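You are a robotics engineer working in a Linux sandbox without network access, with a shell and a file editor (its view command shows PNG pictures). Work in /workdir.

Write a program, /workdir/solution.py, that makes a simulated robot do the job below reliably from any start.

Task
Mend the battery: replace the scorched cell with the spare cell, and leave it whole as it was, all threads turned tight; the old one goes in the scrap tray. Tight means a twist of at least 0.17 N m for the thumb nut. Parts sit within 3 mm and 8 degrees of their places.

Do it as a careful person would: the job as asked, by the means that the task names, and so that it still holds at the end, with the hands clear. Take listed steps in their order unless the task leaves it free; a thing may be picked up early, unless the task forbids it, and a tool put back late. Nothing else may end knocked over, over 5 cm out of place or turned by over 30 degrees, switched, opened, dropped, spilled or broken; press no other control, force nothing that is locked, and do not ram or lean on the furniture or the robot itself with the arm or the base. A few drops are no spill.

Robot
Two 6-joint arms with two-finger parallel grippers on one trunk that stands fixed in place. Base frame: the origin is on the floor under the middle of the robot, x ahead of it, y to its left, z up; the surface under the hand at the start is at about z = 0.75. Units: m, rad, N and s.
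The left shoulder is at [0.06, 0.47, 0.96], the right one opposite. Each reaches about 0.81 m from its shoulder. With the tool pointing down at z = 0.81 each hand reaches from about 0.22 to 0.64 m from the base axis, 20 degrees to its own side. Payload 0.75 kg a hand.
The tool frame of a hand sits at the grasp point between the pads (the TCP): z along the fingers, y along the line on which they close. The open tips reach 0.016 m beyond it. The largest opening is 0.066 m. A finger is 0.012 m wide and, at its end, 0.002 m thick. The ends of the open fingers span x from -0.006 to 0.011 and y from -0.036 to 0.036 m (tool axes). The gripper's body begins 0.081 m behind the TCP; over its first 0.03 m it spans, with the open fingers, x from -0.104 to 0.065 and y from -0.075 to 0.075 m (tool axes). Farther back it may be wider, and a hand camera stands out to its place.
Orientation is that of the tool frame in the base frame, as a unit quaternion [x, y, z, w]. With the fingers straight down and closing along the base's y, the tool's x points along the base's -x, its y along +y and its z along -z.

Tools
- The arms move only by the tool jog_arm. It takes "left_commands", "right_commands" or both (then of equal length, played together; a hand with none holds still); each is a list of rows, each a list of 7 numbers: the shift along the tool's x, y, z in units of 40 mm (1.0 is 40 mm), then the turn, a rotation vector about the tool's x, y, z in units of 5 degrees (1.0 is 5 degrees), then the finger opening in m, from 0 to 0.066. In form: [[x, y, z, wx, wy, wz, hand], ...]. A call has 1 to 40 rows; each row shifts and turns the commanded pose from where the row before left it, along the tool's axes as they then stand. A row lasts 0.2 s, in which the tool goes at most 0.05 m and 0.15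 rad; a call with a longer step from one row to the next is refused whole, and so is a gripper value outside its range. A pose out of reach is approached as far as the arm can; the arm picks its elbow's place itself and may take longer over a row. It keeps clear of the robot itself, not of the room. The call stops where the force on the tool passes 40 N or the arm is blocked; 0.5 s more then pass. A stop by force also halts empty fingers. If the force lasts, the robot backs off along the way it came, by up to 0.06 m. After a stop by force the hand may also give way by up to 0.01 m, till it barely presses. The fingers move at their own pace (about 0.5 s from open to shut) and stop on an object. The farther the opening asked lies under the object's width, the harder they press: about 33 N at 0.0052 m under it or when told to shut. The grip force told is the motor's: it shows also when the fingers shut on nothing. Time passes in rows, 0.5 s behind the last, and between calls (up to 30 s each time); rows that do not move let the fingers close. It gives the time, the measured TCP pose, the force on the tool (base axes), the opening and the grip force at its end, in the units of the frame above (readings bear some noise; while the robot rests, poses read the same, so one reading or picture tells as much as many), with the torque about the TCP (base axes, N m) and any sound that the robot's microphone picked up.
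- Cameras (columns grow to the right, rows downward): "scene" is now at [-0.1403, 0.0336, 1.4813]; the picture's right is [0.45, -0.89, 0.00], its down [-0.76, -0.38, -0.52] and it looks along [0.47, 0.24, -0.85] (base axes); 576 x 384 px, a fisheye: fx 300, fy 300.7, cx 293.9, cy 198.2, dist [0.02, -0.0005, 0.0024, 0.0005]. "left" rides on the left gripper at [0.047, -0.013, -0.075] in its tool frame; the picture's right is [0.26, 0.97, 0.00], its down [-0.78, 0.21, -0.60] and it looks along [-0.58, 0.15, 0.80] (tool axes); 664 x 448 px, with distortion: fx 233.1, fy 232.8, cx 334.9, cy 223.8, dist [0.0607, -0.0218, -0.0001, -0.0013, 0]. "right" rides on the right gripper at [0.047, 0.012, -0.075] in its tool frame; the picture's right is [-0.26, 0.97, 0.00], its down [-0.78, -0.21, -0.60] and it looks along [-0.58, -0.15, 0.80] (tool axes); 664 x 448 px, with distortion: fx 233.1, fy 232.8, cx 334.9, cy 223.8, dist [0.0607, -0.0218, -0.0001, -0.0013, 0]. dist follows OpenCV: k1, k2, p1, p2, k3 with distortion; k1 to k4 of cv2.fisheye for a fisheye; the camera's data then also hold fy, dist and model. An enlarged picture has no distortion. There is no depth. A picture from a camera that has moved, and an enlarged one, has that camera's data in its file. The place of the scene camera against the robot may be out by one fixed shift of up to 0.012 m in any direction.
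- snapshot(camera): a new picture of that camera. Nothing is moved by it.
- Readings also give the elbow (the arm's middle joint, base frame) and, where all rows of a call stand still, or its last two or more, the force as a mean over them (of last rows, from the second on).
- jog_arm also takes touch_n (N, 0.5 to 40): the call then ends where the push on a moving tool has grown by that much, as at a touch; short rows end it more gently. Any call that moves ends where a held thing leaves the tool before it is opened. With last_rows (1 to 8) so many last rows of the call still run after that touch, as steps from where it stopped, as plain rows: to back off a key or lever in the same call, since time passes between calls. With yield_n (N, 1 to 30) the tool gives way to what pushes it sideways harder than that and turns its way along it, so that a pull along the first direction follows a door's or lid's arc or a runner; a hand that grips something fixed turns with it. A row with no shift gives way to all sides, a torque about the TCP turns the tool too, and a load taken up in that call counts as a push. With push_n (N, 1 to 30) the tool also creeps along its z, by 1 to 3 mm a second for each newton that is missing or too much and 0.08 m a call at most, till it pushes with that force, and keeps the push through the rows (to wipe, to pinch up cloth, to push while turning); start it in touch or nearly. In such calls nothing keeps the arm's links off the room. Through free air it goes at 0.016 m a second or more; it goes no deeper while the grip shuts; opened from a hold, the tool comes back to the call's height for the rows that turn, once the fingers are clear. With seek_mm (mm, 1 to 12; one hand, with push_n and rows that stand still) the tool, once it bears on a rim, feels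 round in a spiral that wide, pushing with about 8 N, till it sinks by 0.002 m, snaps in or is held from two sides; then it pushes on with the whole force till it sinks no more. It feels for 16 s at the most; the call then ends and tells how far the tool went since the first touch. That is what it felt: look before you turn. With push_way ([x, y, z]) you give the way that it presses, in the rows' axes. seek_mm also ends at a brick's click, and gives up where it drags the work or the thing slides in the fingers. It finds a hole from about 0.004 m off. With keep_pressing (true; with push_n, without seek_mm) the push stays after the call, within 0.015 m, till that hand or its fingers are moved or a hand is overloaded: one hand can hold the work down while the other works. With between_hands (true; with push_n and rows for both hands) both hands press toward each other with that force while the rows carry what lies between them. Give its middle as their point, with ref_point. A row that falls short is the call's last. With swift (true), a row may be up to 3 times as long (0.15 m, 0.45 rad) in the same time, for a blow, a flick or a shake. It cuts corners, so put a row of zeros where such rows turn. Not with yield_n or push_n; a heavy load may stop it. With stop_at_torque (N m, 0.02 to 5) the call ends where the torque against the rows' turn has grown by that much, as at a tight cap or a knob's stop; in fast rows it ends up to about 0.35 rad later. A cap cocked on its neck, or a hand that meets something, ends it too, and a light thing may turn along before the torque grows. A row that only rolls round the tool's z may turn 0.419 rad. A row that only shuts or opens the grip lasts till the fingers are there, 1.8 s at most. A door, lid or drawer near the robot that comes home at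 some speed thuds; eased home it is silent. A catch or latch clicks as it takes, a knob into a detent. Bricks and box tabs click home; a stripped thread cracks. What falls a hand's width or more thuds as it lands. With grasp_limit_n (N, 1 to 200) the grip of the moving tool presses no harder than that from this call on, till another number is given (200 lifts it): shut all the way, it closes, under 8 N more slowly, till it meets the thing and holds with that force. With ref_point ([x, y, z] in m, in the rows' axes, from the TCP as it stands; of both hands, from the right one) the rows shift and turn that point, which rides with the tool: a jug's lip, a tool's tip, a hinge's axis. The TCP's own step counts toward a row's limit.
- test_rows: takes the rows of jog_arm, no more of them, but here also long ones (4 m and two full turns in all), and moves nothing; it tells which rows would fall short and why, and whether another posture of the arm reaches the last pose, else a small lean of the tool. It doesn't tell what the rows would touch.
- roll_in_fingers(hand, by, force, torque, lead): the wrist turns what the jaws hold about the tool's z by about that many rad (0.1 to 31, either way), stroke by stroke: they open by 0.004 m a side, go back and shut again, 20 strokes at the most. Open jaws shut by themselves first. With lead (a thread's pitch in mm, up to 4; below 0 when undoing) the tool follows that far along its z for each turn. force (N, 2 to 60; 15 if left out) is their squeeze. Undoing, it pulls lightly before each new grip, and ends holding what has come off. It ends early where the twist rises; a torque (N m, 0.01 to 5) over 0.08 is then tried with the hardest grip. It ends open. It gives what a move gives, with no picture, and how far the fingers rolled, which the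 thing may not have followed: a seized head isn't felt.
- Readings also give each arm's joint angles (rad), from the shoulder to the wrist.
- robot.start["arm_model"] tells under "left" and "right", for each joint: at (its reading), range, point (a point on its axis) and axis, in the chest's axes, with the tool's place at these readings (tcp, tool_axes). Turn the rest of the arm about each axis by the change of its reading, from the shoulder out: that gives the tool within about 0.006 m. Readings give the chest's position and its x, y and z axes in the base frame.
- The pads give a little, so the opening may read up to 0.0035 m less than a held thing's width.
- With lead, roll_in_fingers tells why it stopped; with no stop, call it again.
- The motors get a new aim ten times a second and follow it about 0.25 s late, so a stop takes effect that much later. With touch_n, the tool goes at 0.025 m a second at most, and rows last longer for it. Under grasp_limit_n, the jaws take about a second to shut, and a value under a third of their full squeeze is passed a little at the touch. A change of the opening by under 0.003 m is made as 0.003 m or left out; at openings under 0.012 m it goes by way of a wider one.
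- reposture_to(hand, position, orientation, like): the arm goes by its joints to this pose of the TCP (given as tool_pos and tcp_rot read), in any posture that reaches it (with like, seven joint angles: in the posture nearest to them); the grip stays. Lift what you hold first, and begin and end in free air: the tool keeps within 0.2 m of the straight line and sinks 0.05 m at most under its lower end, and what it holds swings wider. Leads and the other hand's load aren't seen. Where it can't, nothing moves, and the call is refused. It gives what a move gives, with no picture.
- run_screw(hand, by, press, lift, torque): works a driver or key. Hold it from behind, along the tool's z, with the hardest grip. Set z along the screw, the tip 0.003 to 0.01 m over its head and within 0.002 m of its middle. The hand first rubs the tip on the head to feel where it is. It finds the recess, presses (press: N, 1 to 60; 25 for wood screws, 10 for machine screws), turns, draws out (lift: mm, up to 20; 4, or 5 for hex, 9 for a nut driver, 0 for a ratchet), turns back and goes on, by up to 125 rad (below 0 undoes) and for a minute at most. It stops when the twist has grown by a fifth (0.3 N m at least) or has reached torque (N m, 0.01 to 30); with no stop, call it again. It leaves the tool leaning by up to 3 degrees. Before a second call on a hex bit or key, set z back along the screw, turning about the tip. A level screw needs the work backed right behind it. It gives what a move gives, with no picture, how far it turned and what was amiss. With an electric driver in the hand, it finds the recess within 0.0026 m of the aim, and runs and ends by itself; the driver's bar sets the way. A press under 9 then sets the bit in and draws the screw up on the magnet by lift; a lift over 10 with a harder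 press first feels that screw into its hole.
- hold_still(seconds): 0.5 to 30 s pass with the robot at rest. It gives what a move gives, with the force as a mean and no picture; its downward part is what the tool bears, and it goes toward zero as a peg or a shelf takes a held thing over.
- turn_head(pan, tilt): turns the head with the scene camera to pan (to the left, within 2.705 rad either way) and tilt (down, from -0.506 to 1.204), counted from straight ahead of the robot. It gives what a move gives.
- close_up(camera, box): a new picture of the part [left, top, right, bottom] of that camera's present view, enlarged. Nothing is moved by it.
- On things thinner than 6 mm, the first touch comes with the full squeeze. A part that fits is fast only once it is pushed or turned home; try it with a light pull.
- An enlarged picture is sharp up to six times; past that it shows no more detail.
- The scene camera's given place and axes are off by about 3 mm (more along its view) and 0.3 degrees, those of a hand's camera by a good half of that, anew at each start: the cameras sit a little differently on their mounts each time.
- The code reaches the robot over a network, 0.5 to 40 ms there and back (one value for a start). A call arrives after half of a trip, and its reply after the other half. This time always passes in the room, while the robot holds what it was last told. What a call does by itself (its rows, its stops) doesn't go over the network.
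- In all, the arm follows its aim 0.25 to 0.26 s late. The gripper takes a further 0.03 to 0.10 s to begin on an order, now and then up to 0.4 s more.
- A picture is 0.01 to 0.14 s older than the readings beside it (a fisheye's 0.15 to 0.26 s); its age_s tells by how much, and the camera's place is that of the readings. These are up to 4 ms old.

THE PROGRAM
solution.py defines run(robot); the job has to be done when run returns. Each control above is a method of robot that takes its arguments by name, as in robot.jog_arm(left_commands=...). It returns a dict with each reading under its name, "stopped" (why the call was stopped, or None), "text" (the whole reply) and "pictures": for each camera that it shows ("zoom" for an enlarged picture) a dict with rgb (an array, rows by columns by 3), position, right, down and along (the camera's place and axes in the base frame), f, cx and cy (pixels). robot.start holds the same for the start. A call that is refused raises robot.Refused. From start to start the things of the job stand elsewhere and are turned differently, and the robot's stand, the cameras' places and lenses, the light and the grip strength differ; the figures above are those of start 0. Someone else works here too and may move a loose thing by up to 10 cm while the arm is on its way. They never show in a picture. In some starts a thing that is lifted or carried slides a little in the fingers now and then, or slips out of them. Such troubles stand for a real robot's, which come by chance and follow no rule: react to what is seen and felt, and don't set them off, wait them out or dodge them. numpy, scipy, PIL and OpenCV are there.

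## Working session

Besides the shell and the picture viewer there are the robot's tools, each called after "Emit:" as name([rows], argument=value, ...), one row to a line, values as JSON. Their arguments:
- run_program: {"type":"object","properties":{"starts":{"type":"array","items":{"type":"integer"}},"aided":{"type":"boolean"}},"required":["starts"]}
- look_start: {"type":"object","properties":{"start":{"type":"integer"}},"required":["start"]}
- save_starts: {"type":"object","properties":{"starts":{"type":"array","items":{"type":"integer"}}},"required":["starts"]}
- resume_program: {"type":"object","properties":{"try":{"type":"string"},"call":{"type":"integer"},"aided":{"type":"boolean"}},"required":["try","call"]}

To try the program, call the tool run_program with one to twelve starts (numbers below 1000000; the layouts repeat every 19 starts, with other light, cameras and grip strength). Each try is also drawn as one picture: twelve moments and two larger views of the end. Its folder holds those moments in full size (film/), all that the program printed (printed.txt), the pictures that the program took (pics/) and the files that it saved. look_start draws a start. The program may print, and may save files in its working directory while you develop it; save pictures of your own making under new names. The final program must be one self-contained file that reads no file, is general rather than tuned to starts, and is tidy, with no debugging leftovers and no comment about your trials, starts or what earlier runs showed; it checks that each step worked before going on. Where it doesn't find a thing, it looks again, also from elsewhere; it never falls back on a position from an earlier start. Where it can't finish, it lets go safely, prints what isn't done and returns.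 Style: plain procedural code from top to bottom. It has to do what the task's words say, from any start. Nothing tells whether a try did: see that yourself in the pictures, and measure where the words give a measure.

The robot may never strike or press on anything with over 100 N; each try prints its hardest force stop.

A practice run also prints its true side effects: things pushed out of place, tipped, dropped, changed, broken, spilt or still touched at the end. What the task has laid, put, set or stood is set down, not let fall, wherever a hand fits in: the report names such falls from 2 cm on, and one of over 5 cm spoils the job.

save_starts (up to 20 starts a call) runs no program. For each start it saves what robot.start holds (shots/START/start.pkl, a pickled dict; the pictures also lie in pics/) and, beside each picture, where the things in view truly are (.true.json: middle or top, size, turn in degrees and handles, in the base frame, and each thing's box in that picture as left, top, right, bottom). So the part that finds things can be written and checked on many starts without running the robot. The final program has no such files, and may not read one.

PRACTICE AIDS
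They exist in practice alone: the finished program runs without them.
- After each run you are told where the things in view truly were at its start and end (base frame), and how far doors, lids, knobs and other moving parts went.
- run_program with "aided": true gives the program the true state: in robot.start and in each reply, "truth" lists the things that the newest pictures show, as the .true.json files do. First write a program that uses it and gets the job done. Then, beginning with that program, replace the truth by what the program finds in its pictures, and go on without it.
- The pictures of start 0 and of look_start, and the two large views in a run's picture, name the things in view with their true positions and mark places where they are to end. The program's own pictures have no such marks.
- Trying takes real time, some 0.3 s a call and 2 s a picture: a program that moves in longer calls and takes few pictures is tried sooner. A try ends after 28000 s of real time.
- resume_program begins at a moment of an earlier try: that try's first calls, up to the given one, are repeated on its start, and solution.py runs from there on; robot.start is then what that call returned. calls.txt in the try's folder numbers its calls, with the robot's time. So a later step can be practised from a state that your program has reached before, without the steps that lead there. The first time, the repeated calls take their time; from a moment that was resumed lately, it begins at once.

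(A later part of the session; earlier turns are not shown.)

```bash
cd /workdir && wc -l src/*.py && cat src/f_see.py
```

```text
  107 src/a_base.py
   71 src/b_shapes.py
  232 src/c_fit.py
  157 src/d_arm.py
  114 src/e_room.py
  197 src/f_see.py
  212 src/g_survey.py
  131 src/h_plan.py
  151 src/i_handle.py
  115 src/j_nuts.py
  133 src/k_job.py
 1620 total
# ---------------------------------------------------------------- looking

# Corners of a finger's rubber face (mm, from its inner side), and the edges between them that show clearly.
FINGER_CORNERS = A([[8.63, 0.6, 16.91], [-1.3, 0.22, 15.95], [-17.34, 4.46, -30], [13.6, 11.61, -8]])
FINGER_EDGES = [(0, 1, 0.15, 0.85, 8), (1, 2, 0.05, 0.95, 20), (0, 3, 0.1, 0.95, 20)]

# How far a pose may be off: three spreads in mm and three in degrees.
ON_A_SURFACE = [5, 5, 0.01, 0.01, 0.01, 5]
LYING = [5, 5, 1.5, 2, 2, 5]
IN_THE_PACK = [0.3, 0.3, 1, 0.3, 0.3, 0.3]
IN_HAND = [2, 0.5, 2, 1.5, 4, 1.5]
STILL_IN_HAND = [2, 0.5, 0.15, 1.5, 4, 1.5]
HAND_SPREAD = [6, 6, 6, 3, 3, 3]
SCENE_SPREAD = [0.01, 0.01, 8, 0.2, 0.2, 0.01]
FAR, NEAR, CLOSE = (32, 24, 12, 6, 3, 3), (14, 7, 3, 3), (6, 3, 3)

PLAN_STEP = 0.002
PLAN = np.stack(np.meshgrid(np.arange(0.1, 0.8, PLAN_STEP), np.arange(-0.55, 0.65, PLAN_STEP), indexing="ij"), -1)


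def white_balance(rgb):
    """The gains that make the table, the largest light thing in view, look as it should."""
    light = rgb[rgb.max(-1) < 252] + 1.0
    light = light[light.min(1) >= np.percentile(light.min(1), 80)]
    return np.float32([1.03, 1, 0.97] / np.median(light / light.mean(1, keepdims=True), 0))


def beside_fingers(view, gap):
    """The part of a hand camera's picture that its fingers leave free."""
    free = np.ones(view["rgb"].shape[:2], np.uint8)
    for sign in (-1, 1):
        for pair in zip(FINGER, FINGER[1:]):
            X = (skin(pair, 9) + [0, gap / 2 - 0.5 * MM, 1.5 * MM]) * [1, sign, 1]
            C = carry(inv(view["mount"]), X)
            u = np.clip(pixels(view, C[C[:, 2] > 0.005]), -20000, 20000)
            cv2.fillConvexPoly(free, cv2.convexHull(u.astype(np.int32)), 0)
    return free


def true_mount(view, gap):
    """Where a hand camera sits on its hand, from where it shows the fingers' edges."""
    X, along = [], []
    for sign in (1, -1):
        corners = (FINGER_CORNERS * MM + [0, gap / 2, 0]) * [1, sign, 1]
        for a, b, first, last, count in FINGER_EDGES:
            X += [corners[a] + s * (corners[b] - corners[a]) for s in np.linspace(first, last, count)]
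            along += [unit(corners[b] - corners[a])] * count
    X, along = A(X), A(along)
    inside = np.c_[np.full(len(X), 0.003), np.sign(X[:, 1]) * (gap / 2 + 0.004), np.full(len(X), -0.005)]
    across = unit(np.cross(X - view["mount"][:3, 3], along))
    across *= np.sign(np.sum(across * (X - inside), 1))[:, None]
    marks = dict(X=X, local=X, along=along, across=across, owner=np.full(len(X), "fingers"),
                 before=np.full(len(X), COLOURS.index("black")), after=np.zeros(len(X), int), grain=np.ones(len(X)),
                 glossy=np.zeros(len(X), bool))
    WORLD.update(lens=dict(T=view["mount"]), fingers=dict(T=pose()))
    loose = dict(view, node="lens", mount=pose())
    W = np.diag(np.repeat([1.5 * MM, 0.15 * DEG], 3) ** -2.0)
    for reach in (14, 8, 3, 3):
        lines = find_edges(loose, marks, reach)
        for width in np.geomspace(reach, 0.4, 6):
            miss, J = slopes(loose, lines, ["lens"])
            w = 4 * lines["found"] / (1 + (miss / width) ** 2) ** 2
            pull = J.T @ (w * miss) + W @ between(view["mount"], at("lens"))
            place("lens", nudge(at("lens"), -np.linalg.solve(J.T @ (J * w[:, None]) + W, pull)))
    del WORLD["fingers"]
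    return WORLD.pop("lens")["T"]


def as_view(camera, view):
    axes = Rotation.from_matrix(A([view["right"], view["down"], view["along"]], float).T).as_matrix()
    gain = NOW.setdefault(camera + " balance", white_balance(view["rgb"]))
    view = dict(view, node=camera, rgb=view["rgb"] * gain, close=False)
    if camera == "scene":
        WORLD.setdefault("scene", dict(T=pose(view["position"])))
        return dict(view, mount=pose(R=axes))
    arm, gap = ARMS[camera], NOW[camera + "_finger_gap"]
    if arm["mount"] is None:
        arm["mount"] = true_mount(dict(view, mount=inv(reading(camera)) @ pose(view["position"], axes)), gap)
    view["mount"] = arm["mount"]
    view["free"] = beside_fingers(view, gap)
    return view


def picture(camera):
    NOW[camera + " view"] = as_view(camera, NOW["robot"].snapshot(camera=camera)["pictures"][camera])
    return NOW[camera + " view"]


def close_up(camera, X, half):
    """An enlarged picture round the point X, of at least so many metres each way."""
    view = NOW[camera + " view"]
    height, width = view["rgb"].shape[:2]
    ways = camera_pose(view)[:3, :2].T * half
    size = np.abs(project(view, X + ways) - project(view, X - ways)).max() / 2
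    size = np.clip(size, 32, height / 2 - 1) * A([1 if camera == "scene" else width / height, 1])
    middle = np.clip(project(view, X), size, [width, height] - size)
    box = [int(b) for b in (*(middle - size), *(middle + size))]
    return as_view(camera, NOW["robot"].close_up(camera=camera, box=box)["pictures"]["zoom"])


def things():
    return [name for name in WORLD if WORLD[name].get("shape")]


def shown(count, share=0.55):
    """Whether enough of a thing's edges were found where the model has them. After setbacks fewer will do."""
    return count[0] >= max(12, (share - 0.03 * NOW["setbacks"]) * count[1])


def spread(name):
    on = WORLD[name]["on"]
    if on:
        return IN_HAND if on in SIDES else IN_THE_PACK
    return LYING if abs(at(name)[2, 2]) < 0.7 else ON_A_SURFACE


def look(side, free, zoom=(), reaches=NEAR):
    """Corrects the poses of the hand, of the loose things in view and of the free ones by the hand's camera.

    zoom gives points to enlarge. Tells for each thing how many edge points were found, and how many sought."""
    views = [dict(picture(side), close=True)]
    roots = [family(name)[-1] for name in edge_points(views[0], things())["owner"]]
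    loose = {name: at(name) for name in things() if name not in ("mat", *free) and roots.count(name) > 40}
    # Small things would catch on the wrong edges while the hand's own pose is still rough.
    large = {name: spread(name) for name in loose if WORLD[name]["kind"] not in SMALL}
    fit(views, things(), {side: HAND_SPREAD, **large, **free}, reaches[:-2])
    every = {side: HAND_SPREAD, **{name: spread(name) for name in loose}, **free}
    tally = fit(views, things(), every, CLOSE if reaches == CLOSE else NEAR)
    if len(zoom):
        views += [dict(close_up(side, X, 0.025), close=True) for X in zoom]
        if np.linalg.norm(np.subtract(views[-1]["position"], views[0]["position"])) > 0.5 * MM:
            note(NOW["robot"].hold_still(seconds=0.5))
            return look(side, free, zoom, reaches)
        tally = fit(views, things(), every, CLOSE)
    for name, T in loose.items():
        if WORLD[name]["kind"] in SMALL and not shown(tally[name]):
            place(name, T)
    calibrate(side)
    return tally


def from_above(view, z):
    """The picture laid on the plan of the table at the height z, and the points of that plan."""
    X = np.dstack([PLAN, np.full(PLAN.shape[:2], z)])
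    return cv2.remap(view["rgb"], np.float32(project(view, X)), None, cv2.INTER_LINEAR, borderValue=(-1, -1, -1)), X


def unexplained(view, X, colour):
    """Whether the model has nothing of this colour where the picture shows the points."""
    eye = camera_pose(view)[:3, 3]
    return ~np.isin(cast(things(), eye, unit(X - eye))[1], (COLOURS.index(colour), -1))


def dark_spots(view, z):
    """The points at the height z that are far darker than nearly all round them, for no known reason."""
    rgb, X = from_above(view, z)
    level = cv2.blur(np.log(np.where(rgb < 0, 0, rgb).max(-1) + 10), (7, 7))
    ring = [np.roll(level, np.int32(12 * about_z(angle)[:2, 0]), (0, 1)) for angle in YAWS]
    contrast = np.percentile(ring, 20, axis=0) - level
    X = X[(contrast > 0.4) & (contrast == cv2.dilate(contrast, np.ones((11, 11))))]
    return [(point, 0) for point in X[unexplained(view, X, "black")]]


def patches(view, colour, z, areas):
    """Middles and directions of the patches of a colour that no known thing explains, the largest first."""
    rgb, X = from_above(view, z)
    mask = (colour_maps(np.maximum(rgb, 0))[..., COLOURS.index(colour)] > 0.5) & (rgb[..., 0] >= 0)
    mask[mask] = unexplained(view, X[mask], colour)
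    mask = cv2.morphologyEx(np.uint8(mask), cv2.MORPH_OPEN, np.ones((2, 2)), anchor=(0, 0))
    count, labels = cv2.connectedComponents(cv2.dilate(mask, np.ones((max(3, int(areas[0] ** 0.5 / 8)),) * 2)))
    found = []
    for k in range(1, count):
        points = PLAN[(labels == k) & (mask > 0)]
        area = len(points) * PLAN_STEP ** 2 / MM ** 2
        if areas[0] < area < areas[1]:
            middle, size, angle = cv2.minAreaRect(np.float32(points))
            found.append((area, A([*middle, z]), angle * DEG + (size[0] < size[1]) * np.pi / 2))
    return [item[1:] for item in sorted(found, key=lambda item: -item[0])]


def best_guess(view, name, guesses, reaches=FAR, free=None):
    """Tries the guessed poses of a thing on a picture and keeps the best. Tells whether that one is shown."""
    def attempt(T, view, reaches):
        place(name, T)
        found, sought = np.sum(list(fit([view], riders(name), {name: free or spread(name)}, reaches).values()), 0)
        return found / (sought + 20), (found, sought), at(name)

    _, count, T = max((attempt(T, view, reaches) for T in guesses), key=lambda result: result[0])
    there = shown(count)
    if WORLD[name]["kind"] in SMALL and not view["close"] and shown(count, 0.25):
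        # Glare may wash out its colours, and other things share them, so its outline decides.
        _, count, T = attempt(T, dict(view, close=True), CLOSE)
        there = shown(count, 0.85)
    place(name, T if there else NOWHERE)
    return there
```

```bash
cd /workdir && cat src/a_base.py src/k_job.py && cat solution.py && cat dev/dbg.py
```

```text
"""Mends the battery pack: swaps its scorched cell for the spare one and closes the pack again.

The program keeps a model of the things (WORLD) and lays it over the pictures, edge on edge.
That tells where each thing is, and where a hand truly is, which its readings only roughly do.
"""
from itertools import chain

import cv2
import numpy as np
from scipy.spatial.transform import Rotation

A = np.array
MM = 0.001
DEG = np.pi / 180
UP = A([0.0, 0.0, 1.0])

WORLD = {}  # name -> pose "T", "shape" and, if it rides on another thing or a hand, "on"
ARMS = {}  # side -> commanded pose and opening, and what is known of that arm's errors
NOW = {}  # the robot and its latest readings


class Mishap(Exception):
    """A step did not go as planned, so the things have to be looked at anew."""


# ---------------------------------------------------------------- poses

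def unit(v):
    return v / np.maximum(np.linalg.norm(v, axis=-1, keepdims=True), 1e-12)


def turn(vector):
    return Rotation.from_rotvec(np.asarray(vector, float)).as_matrix()


def turn_of(R):
    return Rotation.from_matrix(R).as_rotvec()


def about_y(angle):
    return A([[np.cos(angle), 0, np.sin(angle)], [0, 1, 0], [-np.sin(angle), 0, np.cos(angle)]])


def about_z(angle):
    return A([[np.cos(angle), -np.sin(angle), 0], [np.sin(angle), np.cos(angle), 0], [0, 0, 1]])


def pose(p=(0, 0, 0), R=np.eye(3)):
    T = np.eye(4)
    T[:3, :3], T[:3, 3] = R, p
    return T


NOWHERE = pose([0, 0, 9])


def inv(T):
    return pose(-T[:3, :3].T @ T[:3, 3], T[:3, :3].T)


def carry(T, X):
    return np.asarray(X, float) @ T[:3, :3].T + T[:3, 3]


def nudge(T, d):
    """T shifted by d[:3] and turned about its own origin by d[3:], both in base axes."""
    return pose(T[:3, 3] + d[:3], turn(d[3:]) @ T[:3, :3])


def between(T0, T1):
    return np.r_[T1[:3, 3] - T0[:3, 3], turn_of(T1[:3, :3] @ T0[:3, :3].T)]


def above(T, height):
    return pose(T[:3, 3] + height * UP, T[:3, :3])


def heading(v):
    return np.arctan2(v[1], v[0])


def at(name):
    return WORLD[name]["T"]


def family(name):
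    """The thing and all that it rides on."""
    return [name] + (family(WORLD[name]["on"]) if WORLD[name].get("on") else [])


def riders(name):
    return [other for other in WORLD if name in family(other)]


def load(side):
    return [name for name in WORLD if WORLD[name].get("on") == side]


def place(name, T):
    """Gives a thing a new pose in the model, and takes along what rides on it."""
    shift = T @ inv(at(name))
    for other in riders(name):
        moved = shift @ at(other)
        u, _, v = np.linalg.svd(moved[:3, :3])
        WORLD[other]["T"] = pose(moved[:3, 3], u @ v)


# ---------------------------------------------------------------- the job

def put_aside(name):
    if WORLD[name]["on"]:
        release(bring(name, lambda: aside(name)), name)


def keep_room_for_the_lid():
    seat = plan("board", aside("board"))[3]
    WORLD["room for the lid"] = dict(T=at("mat") @ seat, solid=[prism("any", 25, 105, 0, 10)])


def take_off(nut):
    if WORLD[nut]["on"] == "holder":
        unscrew(nut)
    put_aside(nut)


def take_off_the_lid():
    WORLD.pop("room for the lid", None)
    put_aside("board")


def greenness(view, name):
    """How green the side of a cell in the pack is that faces the camera."""
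    middle = at(name)[:3, 3]
    facing = heading(camera_pose(view)[:3, 3] - middle)
    X = [middle + about_z(facing + a) @ [CELL_RADIUS * MM, 0, z * MM] for a in (-0.5, 0, 0.5) for z in range(4, 22, 2)]
    rgb = cv2.remap(view["rgb"], np.float32([project(view, A(X))]), None, cv2.INTER_LINEAR)[0]
    return np.median((rgb[:, 1] - rgb[:, 0]) / (rgb.sum(1) + 30))


def find_scorched():
    """Names the cell that is not green like the others."""
    for view in outlooks():
        view = close_up(view["node"], at("holder")[:3, 3] + 0.05 * UP, 0.11)
        (least, name), (next_least, _) = sorted((greenness(view, name), name) for name in CELLS)[:2]
        if next_least > 0.08 and least < 0.3 * next_least:
            WORLD["scorched cell"] = dict(WORLD.pop(name), shape=cell_shape(scorched=True))
            WORLD["spare cell"]["seat"] = WORLD["scorched cell"]["seat"]
            return
    raise RuntimeError("no cell looks scorched")


def in_the_tray():
    return [("tray", lying(carry(at("tray"), [x, 0, 0]), heading(at("tray")[:3, 0]) + way * DEG), 10 * abs(x))
            for x in (-0.015, 0, 0.015) for way in (-25, 0, 25, 155, 180, 205)]


def scrap_the_old_cell():
    name = "scorched cell"
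    if WORLD[name]["on"] or surface(at(name)[:3, 3]) != surface(at("tray")[:3, 3]) or abs(at(name)[2, 2]) > 0.5:
        release(bring(name, in_the_tray), name)
    del WORLD[name]


def put_in(name):
    release(bring(name, lambda: [("holder", at("holder") @ WORLD[name]["seat"], 0)]), name)


def put_on(nut):
    if WORLD[nut]["on"] == "holder":
        side, tilt, _, high = turning_room(nut, at(nut))
        reach(side, nut, inv(at(nut)) @ nut_hand(at(nut), high, tilt))
        grasp(side, nut)
    else:
        side = bring(nut, lambda: [("holder", on_its_stud(nut, THREAD), 0)])
    tighten(side, nut)


def take_hands_clear():
    for side in SIDES:
        for name in load(side):
            put_aside(name)
        park(side)


STEPS = [("find a place for the lid", keep_room_for_the_lid, [])]
STEPS += [(f"take off the {nut}", take_off, [nut]) for nut in NUTS]
STEPS += [("take off the lid", take_off_the_lid, []), ("find the scorched cell", find_scorched, []),
          ("lay the scorched cell in the tray", scrap_the_old_cell, []), ("put in the spare cell", put_in, ["spare cell"]),
          ("put the lid on", put_in, ["board"])]
STEPS += [(f"put on and tighten the {nut}", put_on, [nut]) for nut in reversed(NUTS)]


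def find_in_hand(side, name):
    """Measures a thing anew that may have slid or swung in the fingers."""
    was, pads = at(name), at(side) @ pose(A(PAD) * MM)
    swung = [pads @ pose(R=about_y(angle * DEG)) @ inv(pads) @ was for angle in range(-36, 37, 12)]
    if not best_guess(dict(picture(side), close=True), name, swung):
        place(name, was)


def recover():
    """Opens the hands that carry nothing, and looks where the things are now."""
    for side in SIDES:
        for name in load(side):
            if holding(side, name):
                find_in_hand(side, name)
            else:
                lose(name)
        if ARMS[side]["gap"] == 0 and not load(side):
            grip(side, min(NOW[side + "_finger_gap"] + 0.015, OPEN))
    survey()


def persist(step, arguments):
    """Does a step, and after a mishap takes it up again from where the things are then."""
    for setbacks in range(6):
        NOW["setbacks"] = setbacks
        try:
            if setbacks:
                recover()
            return step(*arguments)
        except Mishap as mishap:
            print(f"Trouble: {mishap}.")
    raise RuntimeError("it went wrong too often")


def run(robot):
    to_do = list(STEPS)
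    begin(robot)
    try:
        find_all()
        while to_do:
            persist(*to_do[0][1:])
            to_do.pop(0)
    except (RuntimeError, Mishap, robot.Refused) as reason:
        print(f"Gave up, as {reason}. Not done: {'; '.join(step[0] for step in to_do)}.")
    try:
        persist(take_hands_clear, [])
    except (RuntimeError, robot.Refused) as reason:
        print(f"The hands are not clear, as {reason}.")
import sys; sys.path.insert(0,'/workdir/dev')
from dbg import *
def job(robot):
    S['max_recover']=8
    core.run(robot)
def run(robot): guarded(job,robot)
"""Development wrapper: logging, overlays, truth comparison, checkpoints."""
import os, sys, pickle, time, traceback
import numpy as np, cv2
sys.path.insert(0,'/workdir/dev')
import build, types
core=types.ModuleType('core'); SRC=build.build()
open('core_used.py','w').write(SRC) if 'runs' in os.getcwd() else None
exec(compile(SRC,'core_used.py','exec'),core.__dict__)
globals().update({k:v for k,v in core.__dict__.items() if not k.startswith('__')})
np.set_printoptions(precision=1,suppress=True,linewidth=220)
U=np.repeat([MM,DEG],3)
S=dict(calls=0,pic=0,depth=0,truth={},out=None,t0=time.time())
def log(*a):
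    if S['out'] is None: S['out']=open('out.txt','a')
    print('%4d %6.1f'%(S['calls'],NOW.get('time',0))+'  '*S['depth'],*a,file=S['out'],flush=True)
class Spy:
    def __init__(s,r): s.r=r; s.start=r.start; s.Refused=r.Refused
    def __getattr__(s,n):
        f=getattr(s.r,n)
        def g(**k):
            r=f(**k); S['calls']+=1
            for t in r.get('truth') or []: S['truth'][t['name']+('' if t['name'] not in('thumb nut','lithium cell') else str(round(t['centre'][1],2)))]=t
            if r.get('truth'): S['last_truth']=r['truth']
            if 'seek_mm' in k: log('SEEK',r['text'][:420].replace('\n',' / '))
            if r.get('stopped'): log('STOPPED',n,r['stopped'])
            snd=[l for l in r['text'].split('\n') if 'sound' in l.lower() or 'heard' in l.lower()]
            if snd: log('SOUND',snd)
            return r
        return g
def overlay(view,scale=1):
    im=cv2.resize(np.clip(view['rgb'],0,255).astype(np.uint8),None,fx=scale,fy=scale,interpolation=cv2.INTER_CUBIC)
    if 'lines' not in view: return im
    l=view['lines']; u=l['u']+(l['miss']*l['grain'])[:,None]*l['n']
    for p,f,m in zip(u,l['found'],l['miss']):
        c=(0,255,0) if f and abs(m)<2 else (255,160,0) if f else (255,0,255)
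        cv2.circle(im,tuple(np.round(((p+0.5)*scale-0.5)*16).astype(int).tolist()),12,c,-1,cv2.LINE_AA,4)
    return im
def poses(): return {k:dict({j:x for j,x in v.items() if j not in('shape','T')},T=v['T'].copy(),on=v.get('on'),kind=v.get('kind'),col=v['shape'][0]['colour'] if v.get('shape') else None) for k,v in WORLD.items()}
def keep(views,tag=''):
    os.makedirs('ov',exist_ok=True); n=S['pic']; S['pic']+=1
    for i,v in enumerate(views):
        cv2.imwrite('ov/%03d_%d.jpg'%(n,i),overlay(v)[...,::-1],[cv2.IMWRITE_JPEG_QUALITY,88])
    vs=[dict({k:x for k,x in v.items() if k not in('lines','free')},rgb=cv2.imencode('.png',np.clip(v['rgb']+0.5,0,255).astype(np.uint8))[1]) for v in views]
    pickle.dump(dict(views=vs,world=poses(),before=S.get('before'),tag=tag,now={k:v for k,v in NOW.items() if k.startswith(('left_','right_'))},truth=S.get('last_truth')),open('ov/%03d.pkl'%n,'wb'))
    return n
def wrap(name,before=None,after=None):
    f=getattr(core,name)
    def g(*a,**k):
        ctx=before(*a,**k) if before else None
        S['depth']+=1
        try: r=f(*a,**k)
        finally: S['depth']-=1
        if after: after(r,ctx,*a,**k)
        return r
    setattr(core,name,g); globals()[name]=g
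def desc(T):
    z=T[:3,2]; return '(%.1f %.1f %.1f | z-axis az %.0f pol %.1f, x az %.1f)'%(*(T[:3,3]/MM),heading(z)/DEG,np.arccos(np.clip(z[2],-1,1))/DEG,heading(T[:3,0])/DEG)
def hdesc(side,T):
    return '(%.1f %.1f %.1f yaw %.0f lean %.0f q %s)'%(*(T[:3,3]/MM),heading(np.cross(T[:3,1],UP))/DEG,np.arcsin(np.clip(T[2,0],-1,1))/DEG,np.round(joints_for(side,T)/DEG).astype(int))
def short(n): return n.replace('nut on the ','N').replace(' post','').replace(' cell','')
def fit_after(r,ctx,views,*a,**k):
    S['views']=views
    if len(a)>2 and len(a[2])>1: S.setdefault('tried',[]).append(np.sum(list(r.values()),0))
wrap('fit',None,fit_after)
def look_before(side,*a,**k):
    S['before']=poses(); return S['before']
def rel(W,n): return inv(W[W[n]['on']]['T'])@W[n]['T'] if W[n]['on'] else W[n]['T']
def look_after(r,ctx,side,free=None,*a,**k):
    n=keep(S['views'],side); W=poses()
    D={m:between(rel(ctx,m),rel(W,m))/U for m in things()}
    ch=' '.join('%s%s'%(short(m),np.round(d,1)) for m,d in D.items() if np.abs(d).max()>0.5)
    log('look#%d'%n,side,'d',np.round(between(ctx[side]['T'],at(side))/U,1),ch,'|',' '.join('%s %d/%d'%(short(m),*c) for m,c in r.items() if c[1]>3))
wrap('look',look_before,look_after)
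def bg_after(r,ctx,view,name,*a,**k):
    views=[view]
    c=core.fit(views,riders(name),{name:[1e-3]*6},(3,)) if r else {}
    log('guess#%d'%keep(views,name),name,r,desc(at(name)),' '.join('%s %d/%d'%(short(m),*x) for m,x in c.items()),'TRIED',*['%d/%d'%tuple(x) for x in ctx])
def bg_before(*a,**k): S['tried']=[]; return S['tried']
wrap('best_guess',bg_before,bg_after)
def state(side):
    return 'F %s Tz %.2f gap %.1f'%(A(NOW[side+'_contact_force']),A(NOW[side+'_wrist_torque'])@reading(side)[:3,2],NOW[side+'_finger_gap']/MM)
wrap('move',None,lambda r,c,side,*g,**k: log('move',side,len(g),'miss',between(g[-1],at(side))/U,state(side),k or ''))
wrap('travel',lambda side,g:log('travel',side,hdesc(side,g)))
wrap('grip',None,lambda r,c,side,gap: log('grip',side,gap,state(side)))
wrap('plan',lambda *a:time.process_time(),lambda r,c,name,goals: log('PLAN',name,len(goals),r[0][0],'from',hdesc(r[0][0],at(name)@r[1]),'to',r[2],hdesc(r[0][0],at(r[2])@r[3]@r[1]),r[4],'cpu %.1f'%(time.process_time()-c)))
def checkpoint(tag):
    st=dict(world=poses(),kinds={k:(v.get('kind'),v['shape'][0]['colour'] if v.get('shape') else None) for k,v in WORLD.items()},arms=ARMS,calls=S['calls'],
            now={k:v for k,v in NOW.items() if k not in('robot','pictures','text','truth')})
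    pickle.dump(st,open('cp_%s.pkl'%tag,'wb')); log('CHECKPOINT',tag,'calls',S['calls'])
def restore(path,robot=None):
    st=pickle.load(open(path,'rb')); ARMS.update(st['arms']); NOW.update(st['now']); S['calls']=st['calls']
    set_world(st['world'],st['kinds'])
    if robot: NOW['robot']=robot; note(robot.start)
def set_world(W,kinds=None):
    WORLD.clear()
    for k,v in W.items():
        WORLD[k]=dict(v); kind,col=kinds[k] if kinds else (v['kind'],v['col']) if 'kind' in v else ({'board':'lid'}.get(k,'nut' if 'nut' in k else 'cell' if 'cell' in k else k if k in('mat','holder','cover','tray') else None),'green')
        if kind: WORLD[k].update(kind=kind,shape=core.cell_shape(col in('black','brown')) if kind=='cell' else getattr(core,{'lid':'BOARD'}.get(kind,kind.upper())))
        if k=='surroundings': WORLD[k]['solid']=core.SURROUNDINGS
        if kind: WORLD[k].setdefault('failed',[])
        if kind and S.get('seats',True):
            WORLD[k]['seat']=core.in_pack(0,POST_TOP) if k=='board' else core.in_pack(NUTS[k],COVER_TOP) if k in NUTS else core.in_slot(2) if k=='scorched cell' or k=='spare cell' and CELLS[2] not in W else core.in_slot(CELLS.index(k)) if k in CELLS else None
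    WORLD['platform']=dict(T=pose(),solid=core.PLATFORM); NOW.setdefault('setbacks',0)
def load_views(path):
    d=pickle.load(open(path,'rb'))
    for v in d['views']:
        v.setdefault('close',d['tag'] in SIDES); v['rgb']=cv2.imdecode(v['rgb'],1).astype(np.float32)
        if v['node']!='scene': v['free']=beside_fingers(v,d['now'][v['node']+'_finger_gap'])
    return d
def guarded(f,robot):
    try: f(Spy(robot))
    except BaseException as e:
        log(traceback.format_exc()); print('EXC',repr(e)[:300])
    log('END real %.0f cpu %.0f'%(time.time()-S['t0'],time.process_time()))

def residuals(views,acc):
    """mean outward miss in mm per owner, piece, edge class"""
    first={}; n=0
    for name in things(): first[name]=n; n+=len(WORLD[name]['shape'])
    for v in views:
        l=v['lines']; eye=camera_pose(v)[:3,3]
        for i in np.flatnonzero(l['found']):
            name=l['owner'][i]; k=l['own'][i]-first[name]; pc=WORLD[name]['shape'][k]; p=l['local'][i]; R=at(name)[:3,:3]
            X=carry(at(name),p); sc=np.linalg.norm(project(v,X+1e-4*l['across'][i])-project(v,X))/1e-4
            ac=l['across'][i]@R; d=p-pc['middle']; sg=np.sign(ac@d)
            m=-sg*l['miss'][i]*l['grain'][i]/sc/MM
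            cls='s' if abs((l['along'][i]@R)[2])>0.5 else 't' if d[2]>0 else 'b'
            if pc['r']<pc['half'][:2].max()-1e-6 and cls!='s': j=np.argmax(np.abs(d[:2])-pc['half'][:2]); cls+='xy'[j]+('+' if d[j]>0 else '-')
            acc.setdefault((WORLD[name]['kind'],k,cls,COLOURS[l['before'][i] if sg>0 else l['after'][i]]+'/'+COLOURS[l['after'][i] if sg>0 else l['before'][i]]),[]).append((m,sg*ac[2],sc*MM))
def show_residuals(acc,kinds=None,least=8):
    for k in sorted(acc):
        a=A(acc[k])
        if len(a)>=least and (not kinds or k[0] in kinds): print(*k,'n',len(a),'out %.2f iqr %.2f zshare %.2f px/mm %.1f'%(np.median(a[:,0]),np.subtract(*np.percentile(a[:,0],[75,25])),a[:,1].mean(),a[:,2].mean()))
wrap('sweep',None,lambda r,c,side,name,tilt,a,b,*x,**k: log('sweep %.0f %.0f -> %.0f'%(tilt/DEG,a/DEG,b/DEG),'miss',between(core.nut_hand(at(name),b,tilt),at(side))/U,state(side),'h %.1f'%(core.off_its_seat(name)[1]/MM),'pack',desc(at('holder')),k or ''))
wrap('turning_room',None,lambda r,c,name,T: log('ROOM',name,r[0],A(r[1:])/DEG))
for _n in ('reach','lift','set_down','release','unscrew','tighten','comes_off'): wrap(_n,lambda *a,_n=_n,**k: log(_n.upper(),*[x for x in a if isinstance(x,str)]))
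def _persist(f):
    def g(step,args):
        log('STEP',step.__name__,*args); r=f(step,args); checkpoint(step.__name__+''.join('_'+short(a) for a in args)); return r
    return g
core.persist=_persist(core.persist)
core.print=lambda *a:(log('PRINT',*a),print(*a))
wrap('recover',lambda:log('RECOVER'))
def resume(robot,path,first):
    restore(path,None); NOW['robot']=robot
    for h in SIDES: ARMS[h].setdefault('offsets',np.zeros(6)); ARMS[h].setdefault('seen',{})
    NOW.setdefault('home',at('holder')); note(robot.start)
    core.begin=lambda r:None; core.find_all=lambda:None
    core.STEPS[:]=core.STEPS[first:]
def _count_recover():
    S['recovers']=S.get('recovers',0)+1
    if S['recovers']>S.get('max_recover',99): raise SystemExit('too many recoveries')
wrap('recover',_count_recover)
wrap('find_all',None,lambda r,c: checkpoint('found'))
```

```bash
cd /workdir && cat src/g_survey.py src/h_plan.py
```

```text
# ---------------------------------------------------------------- finding the things

# The colour by which each kind of thing is sought, the height at which it shows, and its area there (mm2).
SIGNS = {"mat": ("teal", MAT_TOP, (15000, 80000)), "holder": ("blue", 0.81, (2500, 30000)),
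         "tray": ("red", 0.77, (5000, 20000)), "lid": ("blue", 0.765, (3000, 14000)),
         "nut": ("black", 0.765, None), "cell": (None, 0.762, (150, 2500))}


def surface(p):
    """The height of what a thing at p rests on."""
    for name in ("tray", "mat"):
        if name in WORLD:
            floor = WORLD[name]["shape"][0]
            if np.all(np.abs(carry(inv(at(name)), p)[:2]) < floor["half"][:2]):
                return at(name)[2, 3] + floor["z"][1]
    return TABLE_TOP


def resting(p, direction=0.0, height=0.0, lean=0.0):
    return pose([p[0], p[1], surface([*p[:2], 0]) + height * MM], about_z(direction) @ about_y(lean))


def standing(p, lean=0.0):
    return resting(p, 0, CELL_LENGTH / 2, lean)


def lying(p, direction):
    return resting(p, direction, CELL_RADIUS, np.pi / 2)


def guesses(name, view, middle, direction):
    """The poses in which a thing might make a patch with this middle and direction."""
    kind = WORLD[name]["kind"]
    both = (direction, direction + np.pi)
    if kind == "cell":
        eye = camera_pose(view)[:3, 3]
        foot = middle + (eye - middle) * 0.022 / (eye - middle)[2]
        return [standing(foot), standing(foot, np.pi)] + [lying(middle, way) for way in both]
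    if kind == "nut":
        return [resting(middle + 0.008 * about_z(angle)[:, 0]) for angle in YAWS[::6]]
    if kind == "mat":
        return [pose(middle, about_z(way + np.pi / 2)) for way in both]
    if kind == "tray":
        return [pose([*middle[:2], TABLE_TOP], about_z(direction))]
    # The pack and its lid face about the way that they faced before, at first the robot.
    before = heading(WORLD[name].get("last", pose())[:3, 0])
    return [resting(middle, max(A(both) + np.pi / 2, key=lambda way: np.cos(way - before)))]


def detail(view, name, X):
    """The picture, enlarged round X if the thing that is sought there is small."""
    return close_up(view["node"], X, 0.07) if WORLD[name]["kind"] in SMALL else view


def inside_another(name):
    middle = at(name)[:3, 3] + 0.006 * UP
    return WORLD[name]["kind"] in SMALL and distance(A([middle]), [name, "room for the lid"])[0] < 0.003


def search(view, name):
    """Tries the patches in a picture that might be the thing. Tells whether one is."""
    colour, height, areas = SIGNS[WORLD[name]["kind"]]
    found = patches(view, colour or WORLD[name]["shape"][0]["colour"], height, areas) if areas else dark_spots(view, height)
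    if "last" in WORLD[name]:
        found.sort(key=lambda patch: np.linalg.norm(patch[0][:2] - WORLD[name]["last"][:2, 3]))
    for middle, direction in found[:8]:
        if best_guess(detail(view, name, middle), name, guesses(name, view, middle, direction)) and not inside_another(name):
            return True
        place(name, NOWHERE)
    return False


def overview():
    for side in SIDES:
        park(side)
    picture("scene")
    return close_up("scene", carry(at("mat"), [0, 0.11, 0]), 0.37)


def look_over(side, x, y):
    """Looks down from high over a point of the mat, if that hand gets there."""
    point = carry(at("mat"), [x, y, 0.2])
    T = min((tool(point, yaw, tilt) for yaw in YAWS for tilt in (0, -30 * DEG)), key=lambda T: strain(side, T))
    if crowding(side, T, OPEN) == np.inf:
        return False
    park(OTHER[side])
    travel(side, T)
    return shown(look(side, {}, reaches=FAR)["mat"])


def outlooks():
    """Pictures of the work place, each from another side."""
    yield overview()
    for side in SIDES:
        for x, y in ((-0.05, 0), (0.1, 0), (-0.05, 0.25), (0.1, 0.25)):
            if not load(side) and look_over(side, x, y):
                yield NOW[side + " view"]


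def lose(name):
    if at(name)[2, 3] < 2:
        WORLD[name]["last"] = at(name)
    WORLD[name]["on"] = None
    place(name, NOWHERE)


def in_its_seat(view, name):
    """Whether a thing that has a seat in the pack is there."""
    if WORLD[name]["seat"] is None:
        return False
    WORLD[name]["on"] = "holder"
    T = at("holder") @ WORLD[name]["seat"]
    if not best_guess(detail(view, name, T[:3, 3]), name, [T, above(T, 0.005)], NEAR):
        lose(name)
    return bool(WORLD[name]["on"])


def find(name, first_view):
    lose(name)
    if not any(in_its_seat(view, name) or search(view, name) for view in chain([first_view], outlooks())):
        raise RuntimeError(f"the {name} was not found")


def map_free_space(view):
    """Notes for each point of the plan how far the bare mat or the bare table reaches round it."""
    rgb, X = from_above(view, MAT_TOP)
    out = (np.abs(carry(inv(at("mat")), X))[..., :2] - MAT[0]["half"][:2]).max(-1)
    mat = (colour_maps(np.maximum(rgb, 0))[..., COLOURS.index("teal")] > 0.5) & (out < 0)
    shade = rgb / np.median(rgb[(out > 0.01) & (out < 0.04)], 0)
    table = (np.ptp(shade, axis=-1) < 0.12) & (np.abs(shade.mean(-1) - 1) < 0.25) & (out > 0) & (out < 0.2)
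    NOW["free"] = PLAN_STEP * sum(cv2.distanceTransform(np.uint8(bare), cv2.DIST_L2, 5) for bare in (mat, table))


def stays(view, name):
    """Whether the scene camera shows a thing about where the model has it. If not quite, the model follows."""
    was = at(name)
    if was[2, 3] > 2:
        return False
    WORLD[name]["last"] = was
    there = best_guess(detail(view, name, was[:3, 3]), name, [was], NEAR)
    if there and np.abs(carry(at(name), outline(name)) - carry(was, outline(name))).max() < 0.005:
        place(name, was)
    return there


def survey():
    """Checks that the loose things are where they were, and searches for those that are not."""
    view = overview()
    lost = [name for name in things() if not WORLD[name]["on"] and not stays(view, name)]
    for name in lost:
        find(name, view)
    if "holder" in lost:
        NOW["home"] = at("holder")
    map_free_space(view)


def add(name, kind, shape, on=None, seat=None):
    WORLD[name] = dict(kind=kind, shape=shape, on=on, seat=seat, T=at(on) @ seat if on else NOWHERE, failed=[])


def in_pack(y, z, lean=0.0):
    return pose(A([0, y, z]) * MM, about_y(lean))


def in_slot(k):
    """A cell in a slot, from the red post on; plus and minus point up by turns, as the labels say."""
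    return in_pack(SLOTS[k], SLOT_FLOOR + CELL_LENGTH / 2, np.pi * (k % 2))


def begin(robot):
    """Takes both hands up and aside, out of the scene camera's way."""
    NOW.update(robot.start, robot=robot, setbacks=0)
    WORLD["platform"] = dict(T=pose(), solid=PLATFORM)
    for side in SIDES:
        WORLD[side] = dict(T=reading(side))
        ARMS[side] = dict(aim=reading(side), gap=OPEN, mount=None, seen={},
                          offsets=np.zeros(6), error=np.zeros(6), bias=np.zeros(6))
    for side in SIDES:
        high = pose([*at(side)[:2, 3], parked(side)[2, 3]], at(side)[:3, :3])
        move(side, drawn_in(side, high), parked(side))


def find_all():
    add("mat", "mat", MAT)
    for pan in (0.0, 0.5, -0.5):
        note(NOW["robot"].turn_head(pan=pan, tilt=0.95))
        WORLD.pop("scene", None)
        if search(picture("scene"), "mat"):
            break
    else:
        raise RuntimeError("the mat was not found")
    view = overview()
    fit([view], ["mat"], {"mat": ON_A_SURFACE, "scene": SCENE_SPREAD})
    WORLD["surroundings"] = dict(T=at("mat"), solid=SURROUNDINGS)
    add("holder", "holder", HOLDER)
    for k, name in enumerate(CELLS):
        add(name, "cell", cell_shape(), "holder", in_slot(k))
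    add("board", "lid", BOARD, "holder", in_pack(0, POST_TOP))
    add("cover", "cover", COVER, "board", in_pack(0, 2))
    for name, y in NUTS.items():
        add(name, "nut", NUT, "holder", in_pack(y, COVER_TOP))
    add("tray", "tray", TRAY)
    add("spare cell", "cell", cell_shape())
    for name in ("holder", "tray", "spare cell"):
        find(name, view)
    map_free_space(view)
    NOW["home"] = at("holder")
    for side, y in (("left", 0.12), ("right", -0.03)):
        if not any(look_over(side, x, y) for x in (-0.05, -0.1, 0.0)):
            raise RuntimeError(f"the {side} hand's camera does not find the mat")


# ---------------------------------------------------------------- planning how to move a thing

# Width of each kind of thing where it is held, and the opening with which the fingers go round it.
WIDTH = {"nut": 0.0245, "lid": 0.0254, "cell": 0.018}
OPENING = {"nut": 0.04, "lid": 0.042, "cell": 0.033}
PAD = (2.5, 0, 12)
LINE_OF_SIGHT = (-0.455, 0.89)  # x and z from a hand's camera to its pads; a cell held that way hides its own foot
NUT_TILTS = np.array([0, -15, -20, -25, -30, -35]) * DEG


def nut_hand(T, yaw, tilt):
    return tool(carry(T, [0, 0, 9.5 * MM]), yaw, tilt, PAD if tilt else (0, 0, 11))


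def turning_room(name, T):
    """The side, the lean of its hand and the range of yaws with which a nut at T is best turned."""
    options = []
    for side in SIDES:
        yaws = heading(T[:3, 3] - SHOULDER[side]) + np.arange(-162, 163, 6) * DEG
        for tilt in NUT_TILTS:
            free = [crowding(side, nut_hand(T, yaw, tilt), OPENING["nut"], [name]) < np.inf for yaw in yaws]
            steps = np.diff(np.r_[0, free, 0])
            for first, end in zip(np.flatnonzero(steps > 0), np.flatnonzero(steps < 0)):
                options.append((yaws[end - 1] - yaws[first] + 2 * tilt, side, tilt, yaws[first], yaws[end - 1]))
    if not options or max(options)[0] < -20 * DEG:
        raise RuntimeError(f"no hand has room to turn the {name}")
    return max(options)[1:]


def hands(name, T, in_the_pack):
    """The poses of a hand that holds a thing at T, each with a label for how the thing then sits in it."""
    kind, axis = WORLD[name]["kind"], T[:3, 2]
    if kind == "nut":
        return [(tilt, nut_hand(T, yaw, tilt)) for tilt in NUT_TILTS for yaw in YAWS]
    if kind == "lid":
        return [((yaw, tilt), T @ tool(A([0, 0, 17.5 * MM]), yaw * DEG, tilt * DEG, PAD))
                for yaw in (0, 180) for tilt in (-30, -20, -10, 0, 10, 20)]
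    found = []
    for tilt in (np.arange(-30, 31, 10) if in_the_pack else np.arange(-80, 51, 10)) * DEG:
        for yaw in YAWS if abs(axis[2]) > 0.7 else heading(axis) + A([0, np.pi]):
            x, _, z = axis @ tool(T[:3, 3], yaw, tilt)[:3, :3]
            point = T[:3, 3] - np.clip(8 * z, -1, 1) * 0.016 * axis
            if abs(A([x, z]) @ LINE_OF_SIGHT) < np.cos(15 * DEG):
                found.append((round(np.arctan2(x, z) / (10 * DEG)) % 36, tool(point, yaw, tilt, PAD)))
    return found


def ways(name, T, in_the_pack, wanted=None):
    """For each side and hold of a thing at T, the easiest pose of the hand that has room, and its cost."""
    if in_the_pack and WORLD[name]["kind"] == "nut":
        side, tilt, _, high = turning_room(name, T)
        return {(side, tilt): (0, nut_hand(T, high, tilt))} if wanted is None or (side, tilt) in wanted else {}
    options = [(strain(side, H), (side, hold), H) for hold, H in hands(name, T, in_the_pack) for side in SIDES
               if wanted is None or (side, hold) in wanted]
    found = {}
    for cost, way, H in sorted(options, key=lambda option: option[0]):
        best = found.get(way, [np.inf])[0]
        if cost + 0.4 < best:
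            cost += crowding(way[0], H, OPENING[WORLD[name]["kind"]], riders(name))
            if cost < best:
                found[way] = (cost, H)
    return found


def spots(name, rest, count):
    """Free places for a thing that rests as rest(point) says: the roomiest in each 3 cm square, and their costs."""
    X, size, block = outline(name), 60, 15
    R = rest(np.zeros(2))[:3, :3]
    foot = WORLD[name]["shape"][0]["points"] @ R.T
    kernel = np.zeros((2 * size + 1,) * 2, np.uint8)
    cv2.fillConvexPoly(kernel, cv2.convexHull(np.int32(np.round(foot[:, 1::-1] / PLAN_STEP) + size)), 1)
    clear = cv2.erode(NOW["free"], kernel)
    found = []
    for i in range(0, clear.shape[0], block):
        for j in range(0, clear.shape[1], block):
            part = clear[i:i + block, j:j + block]
            T = rest(PLAN[i:i + block, j:j + block].reshape(-1, 2)[part.argmax()])
            if part.max() > 0.006:
                gap = min(part.max(), room(carry(above(T, 0.03), X), riders(name)),
                          distance(carry(T, X), riders(name) + ["mat"]).min())
                far = np.linalg.norm(T[:2, 3] - at(name)[:2, 3])
                if gap > 0.005:
                    found.append(("mat", T, 0.015 / gap + 4 * far + (surface(T[:3, 3]) < MAT_TOP - MM)))
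    return sorted(found, key=lambda spot: spot[2])[:count]


def aside(name, laid_too=False):
    """Places to put a thing down for a while. A cell stands there, on either end, or may also be laid."""
    if WORLD[name]["kind"] != "cell":
        return spots(name, lambda p: resting(p, heading(at(name)[:3, 0])), 80)
    found = spots(name, standing, 60) + spots(name, lambda p: standing(p, np.pi), 60)
    for direction in YAWS[::3] if laid_too else []:
        found += spots(name, lambda p: lying(p, direction), 20)
    return found


def cheapest(name, stops, wanted=None):
    """For each way to hold a thing, the easiest of the stops: the cost, the hand's pose there and the stop."""
    best = {}
    for base, T, extra in stops:
        for way, (cost, H) in ways(name, T, base == "holder", wanted).items():
            if cost + extra < best.get(way, [np.inf])[0]:
                best[way] = (cost + extra, H, base, T)
    return best


def plan(name, goals):
    """The next leg on the easiest route to one of the goals (each what it rests on, a pose and a cost).

    Gives the side and hold, the hand's pose on the thing, what that is to rest on, its pose seen from there,
    and whether that is a goal."""
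    on = WORLD[name]["on"]
    here = {WORLD[name]["way"]: (0, at(on))} if on in SIDES else ways(name, at(name), on == "holder")
    stops = goals
    for relays in range(3):
        legs = cheapest(name, stops, here)
        if legs:
            break
        onward = cheapest(name, stops)
        stops = [(base, T, extra + min(costs)) for base, T, extra in aside(name, relays > 0)
                 if (costs := [cost + onward[way][0] for way, (cost, _) in ways(name, T, False, onward).items()])]
    else:
        raise RuntimeError(f"no hand has a way to move the {name}")
    way = min(legs, key=lambda way: here[way][0] + legs[way][0] + WORLD[name]["failed"].count(way))
    _, H, base, T = legs[way]
    hold = inv(at(name)) @ here[way][1]
    if WORLD[name]["kind"] != "lid":
        T = T @ pose(R=about_z(heading((inv(T) @ H @ inv(hold))[:3, 0])))
    return way, hold, base, inv(at(base)) @ T, not relays
```

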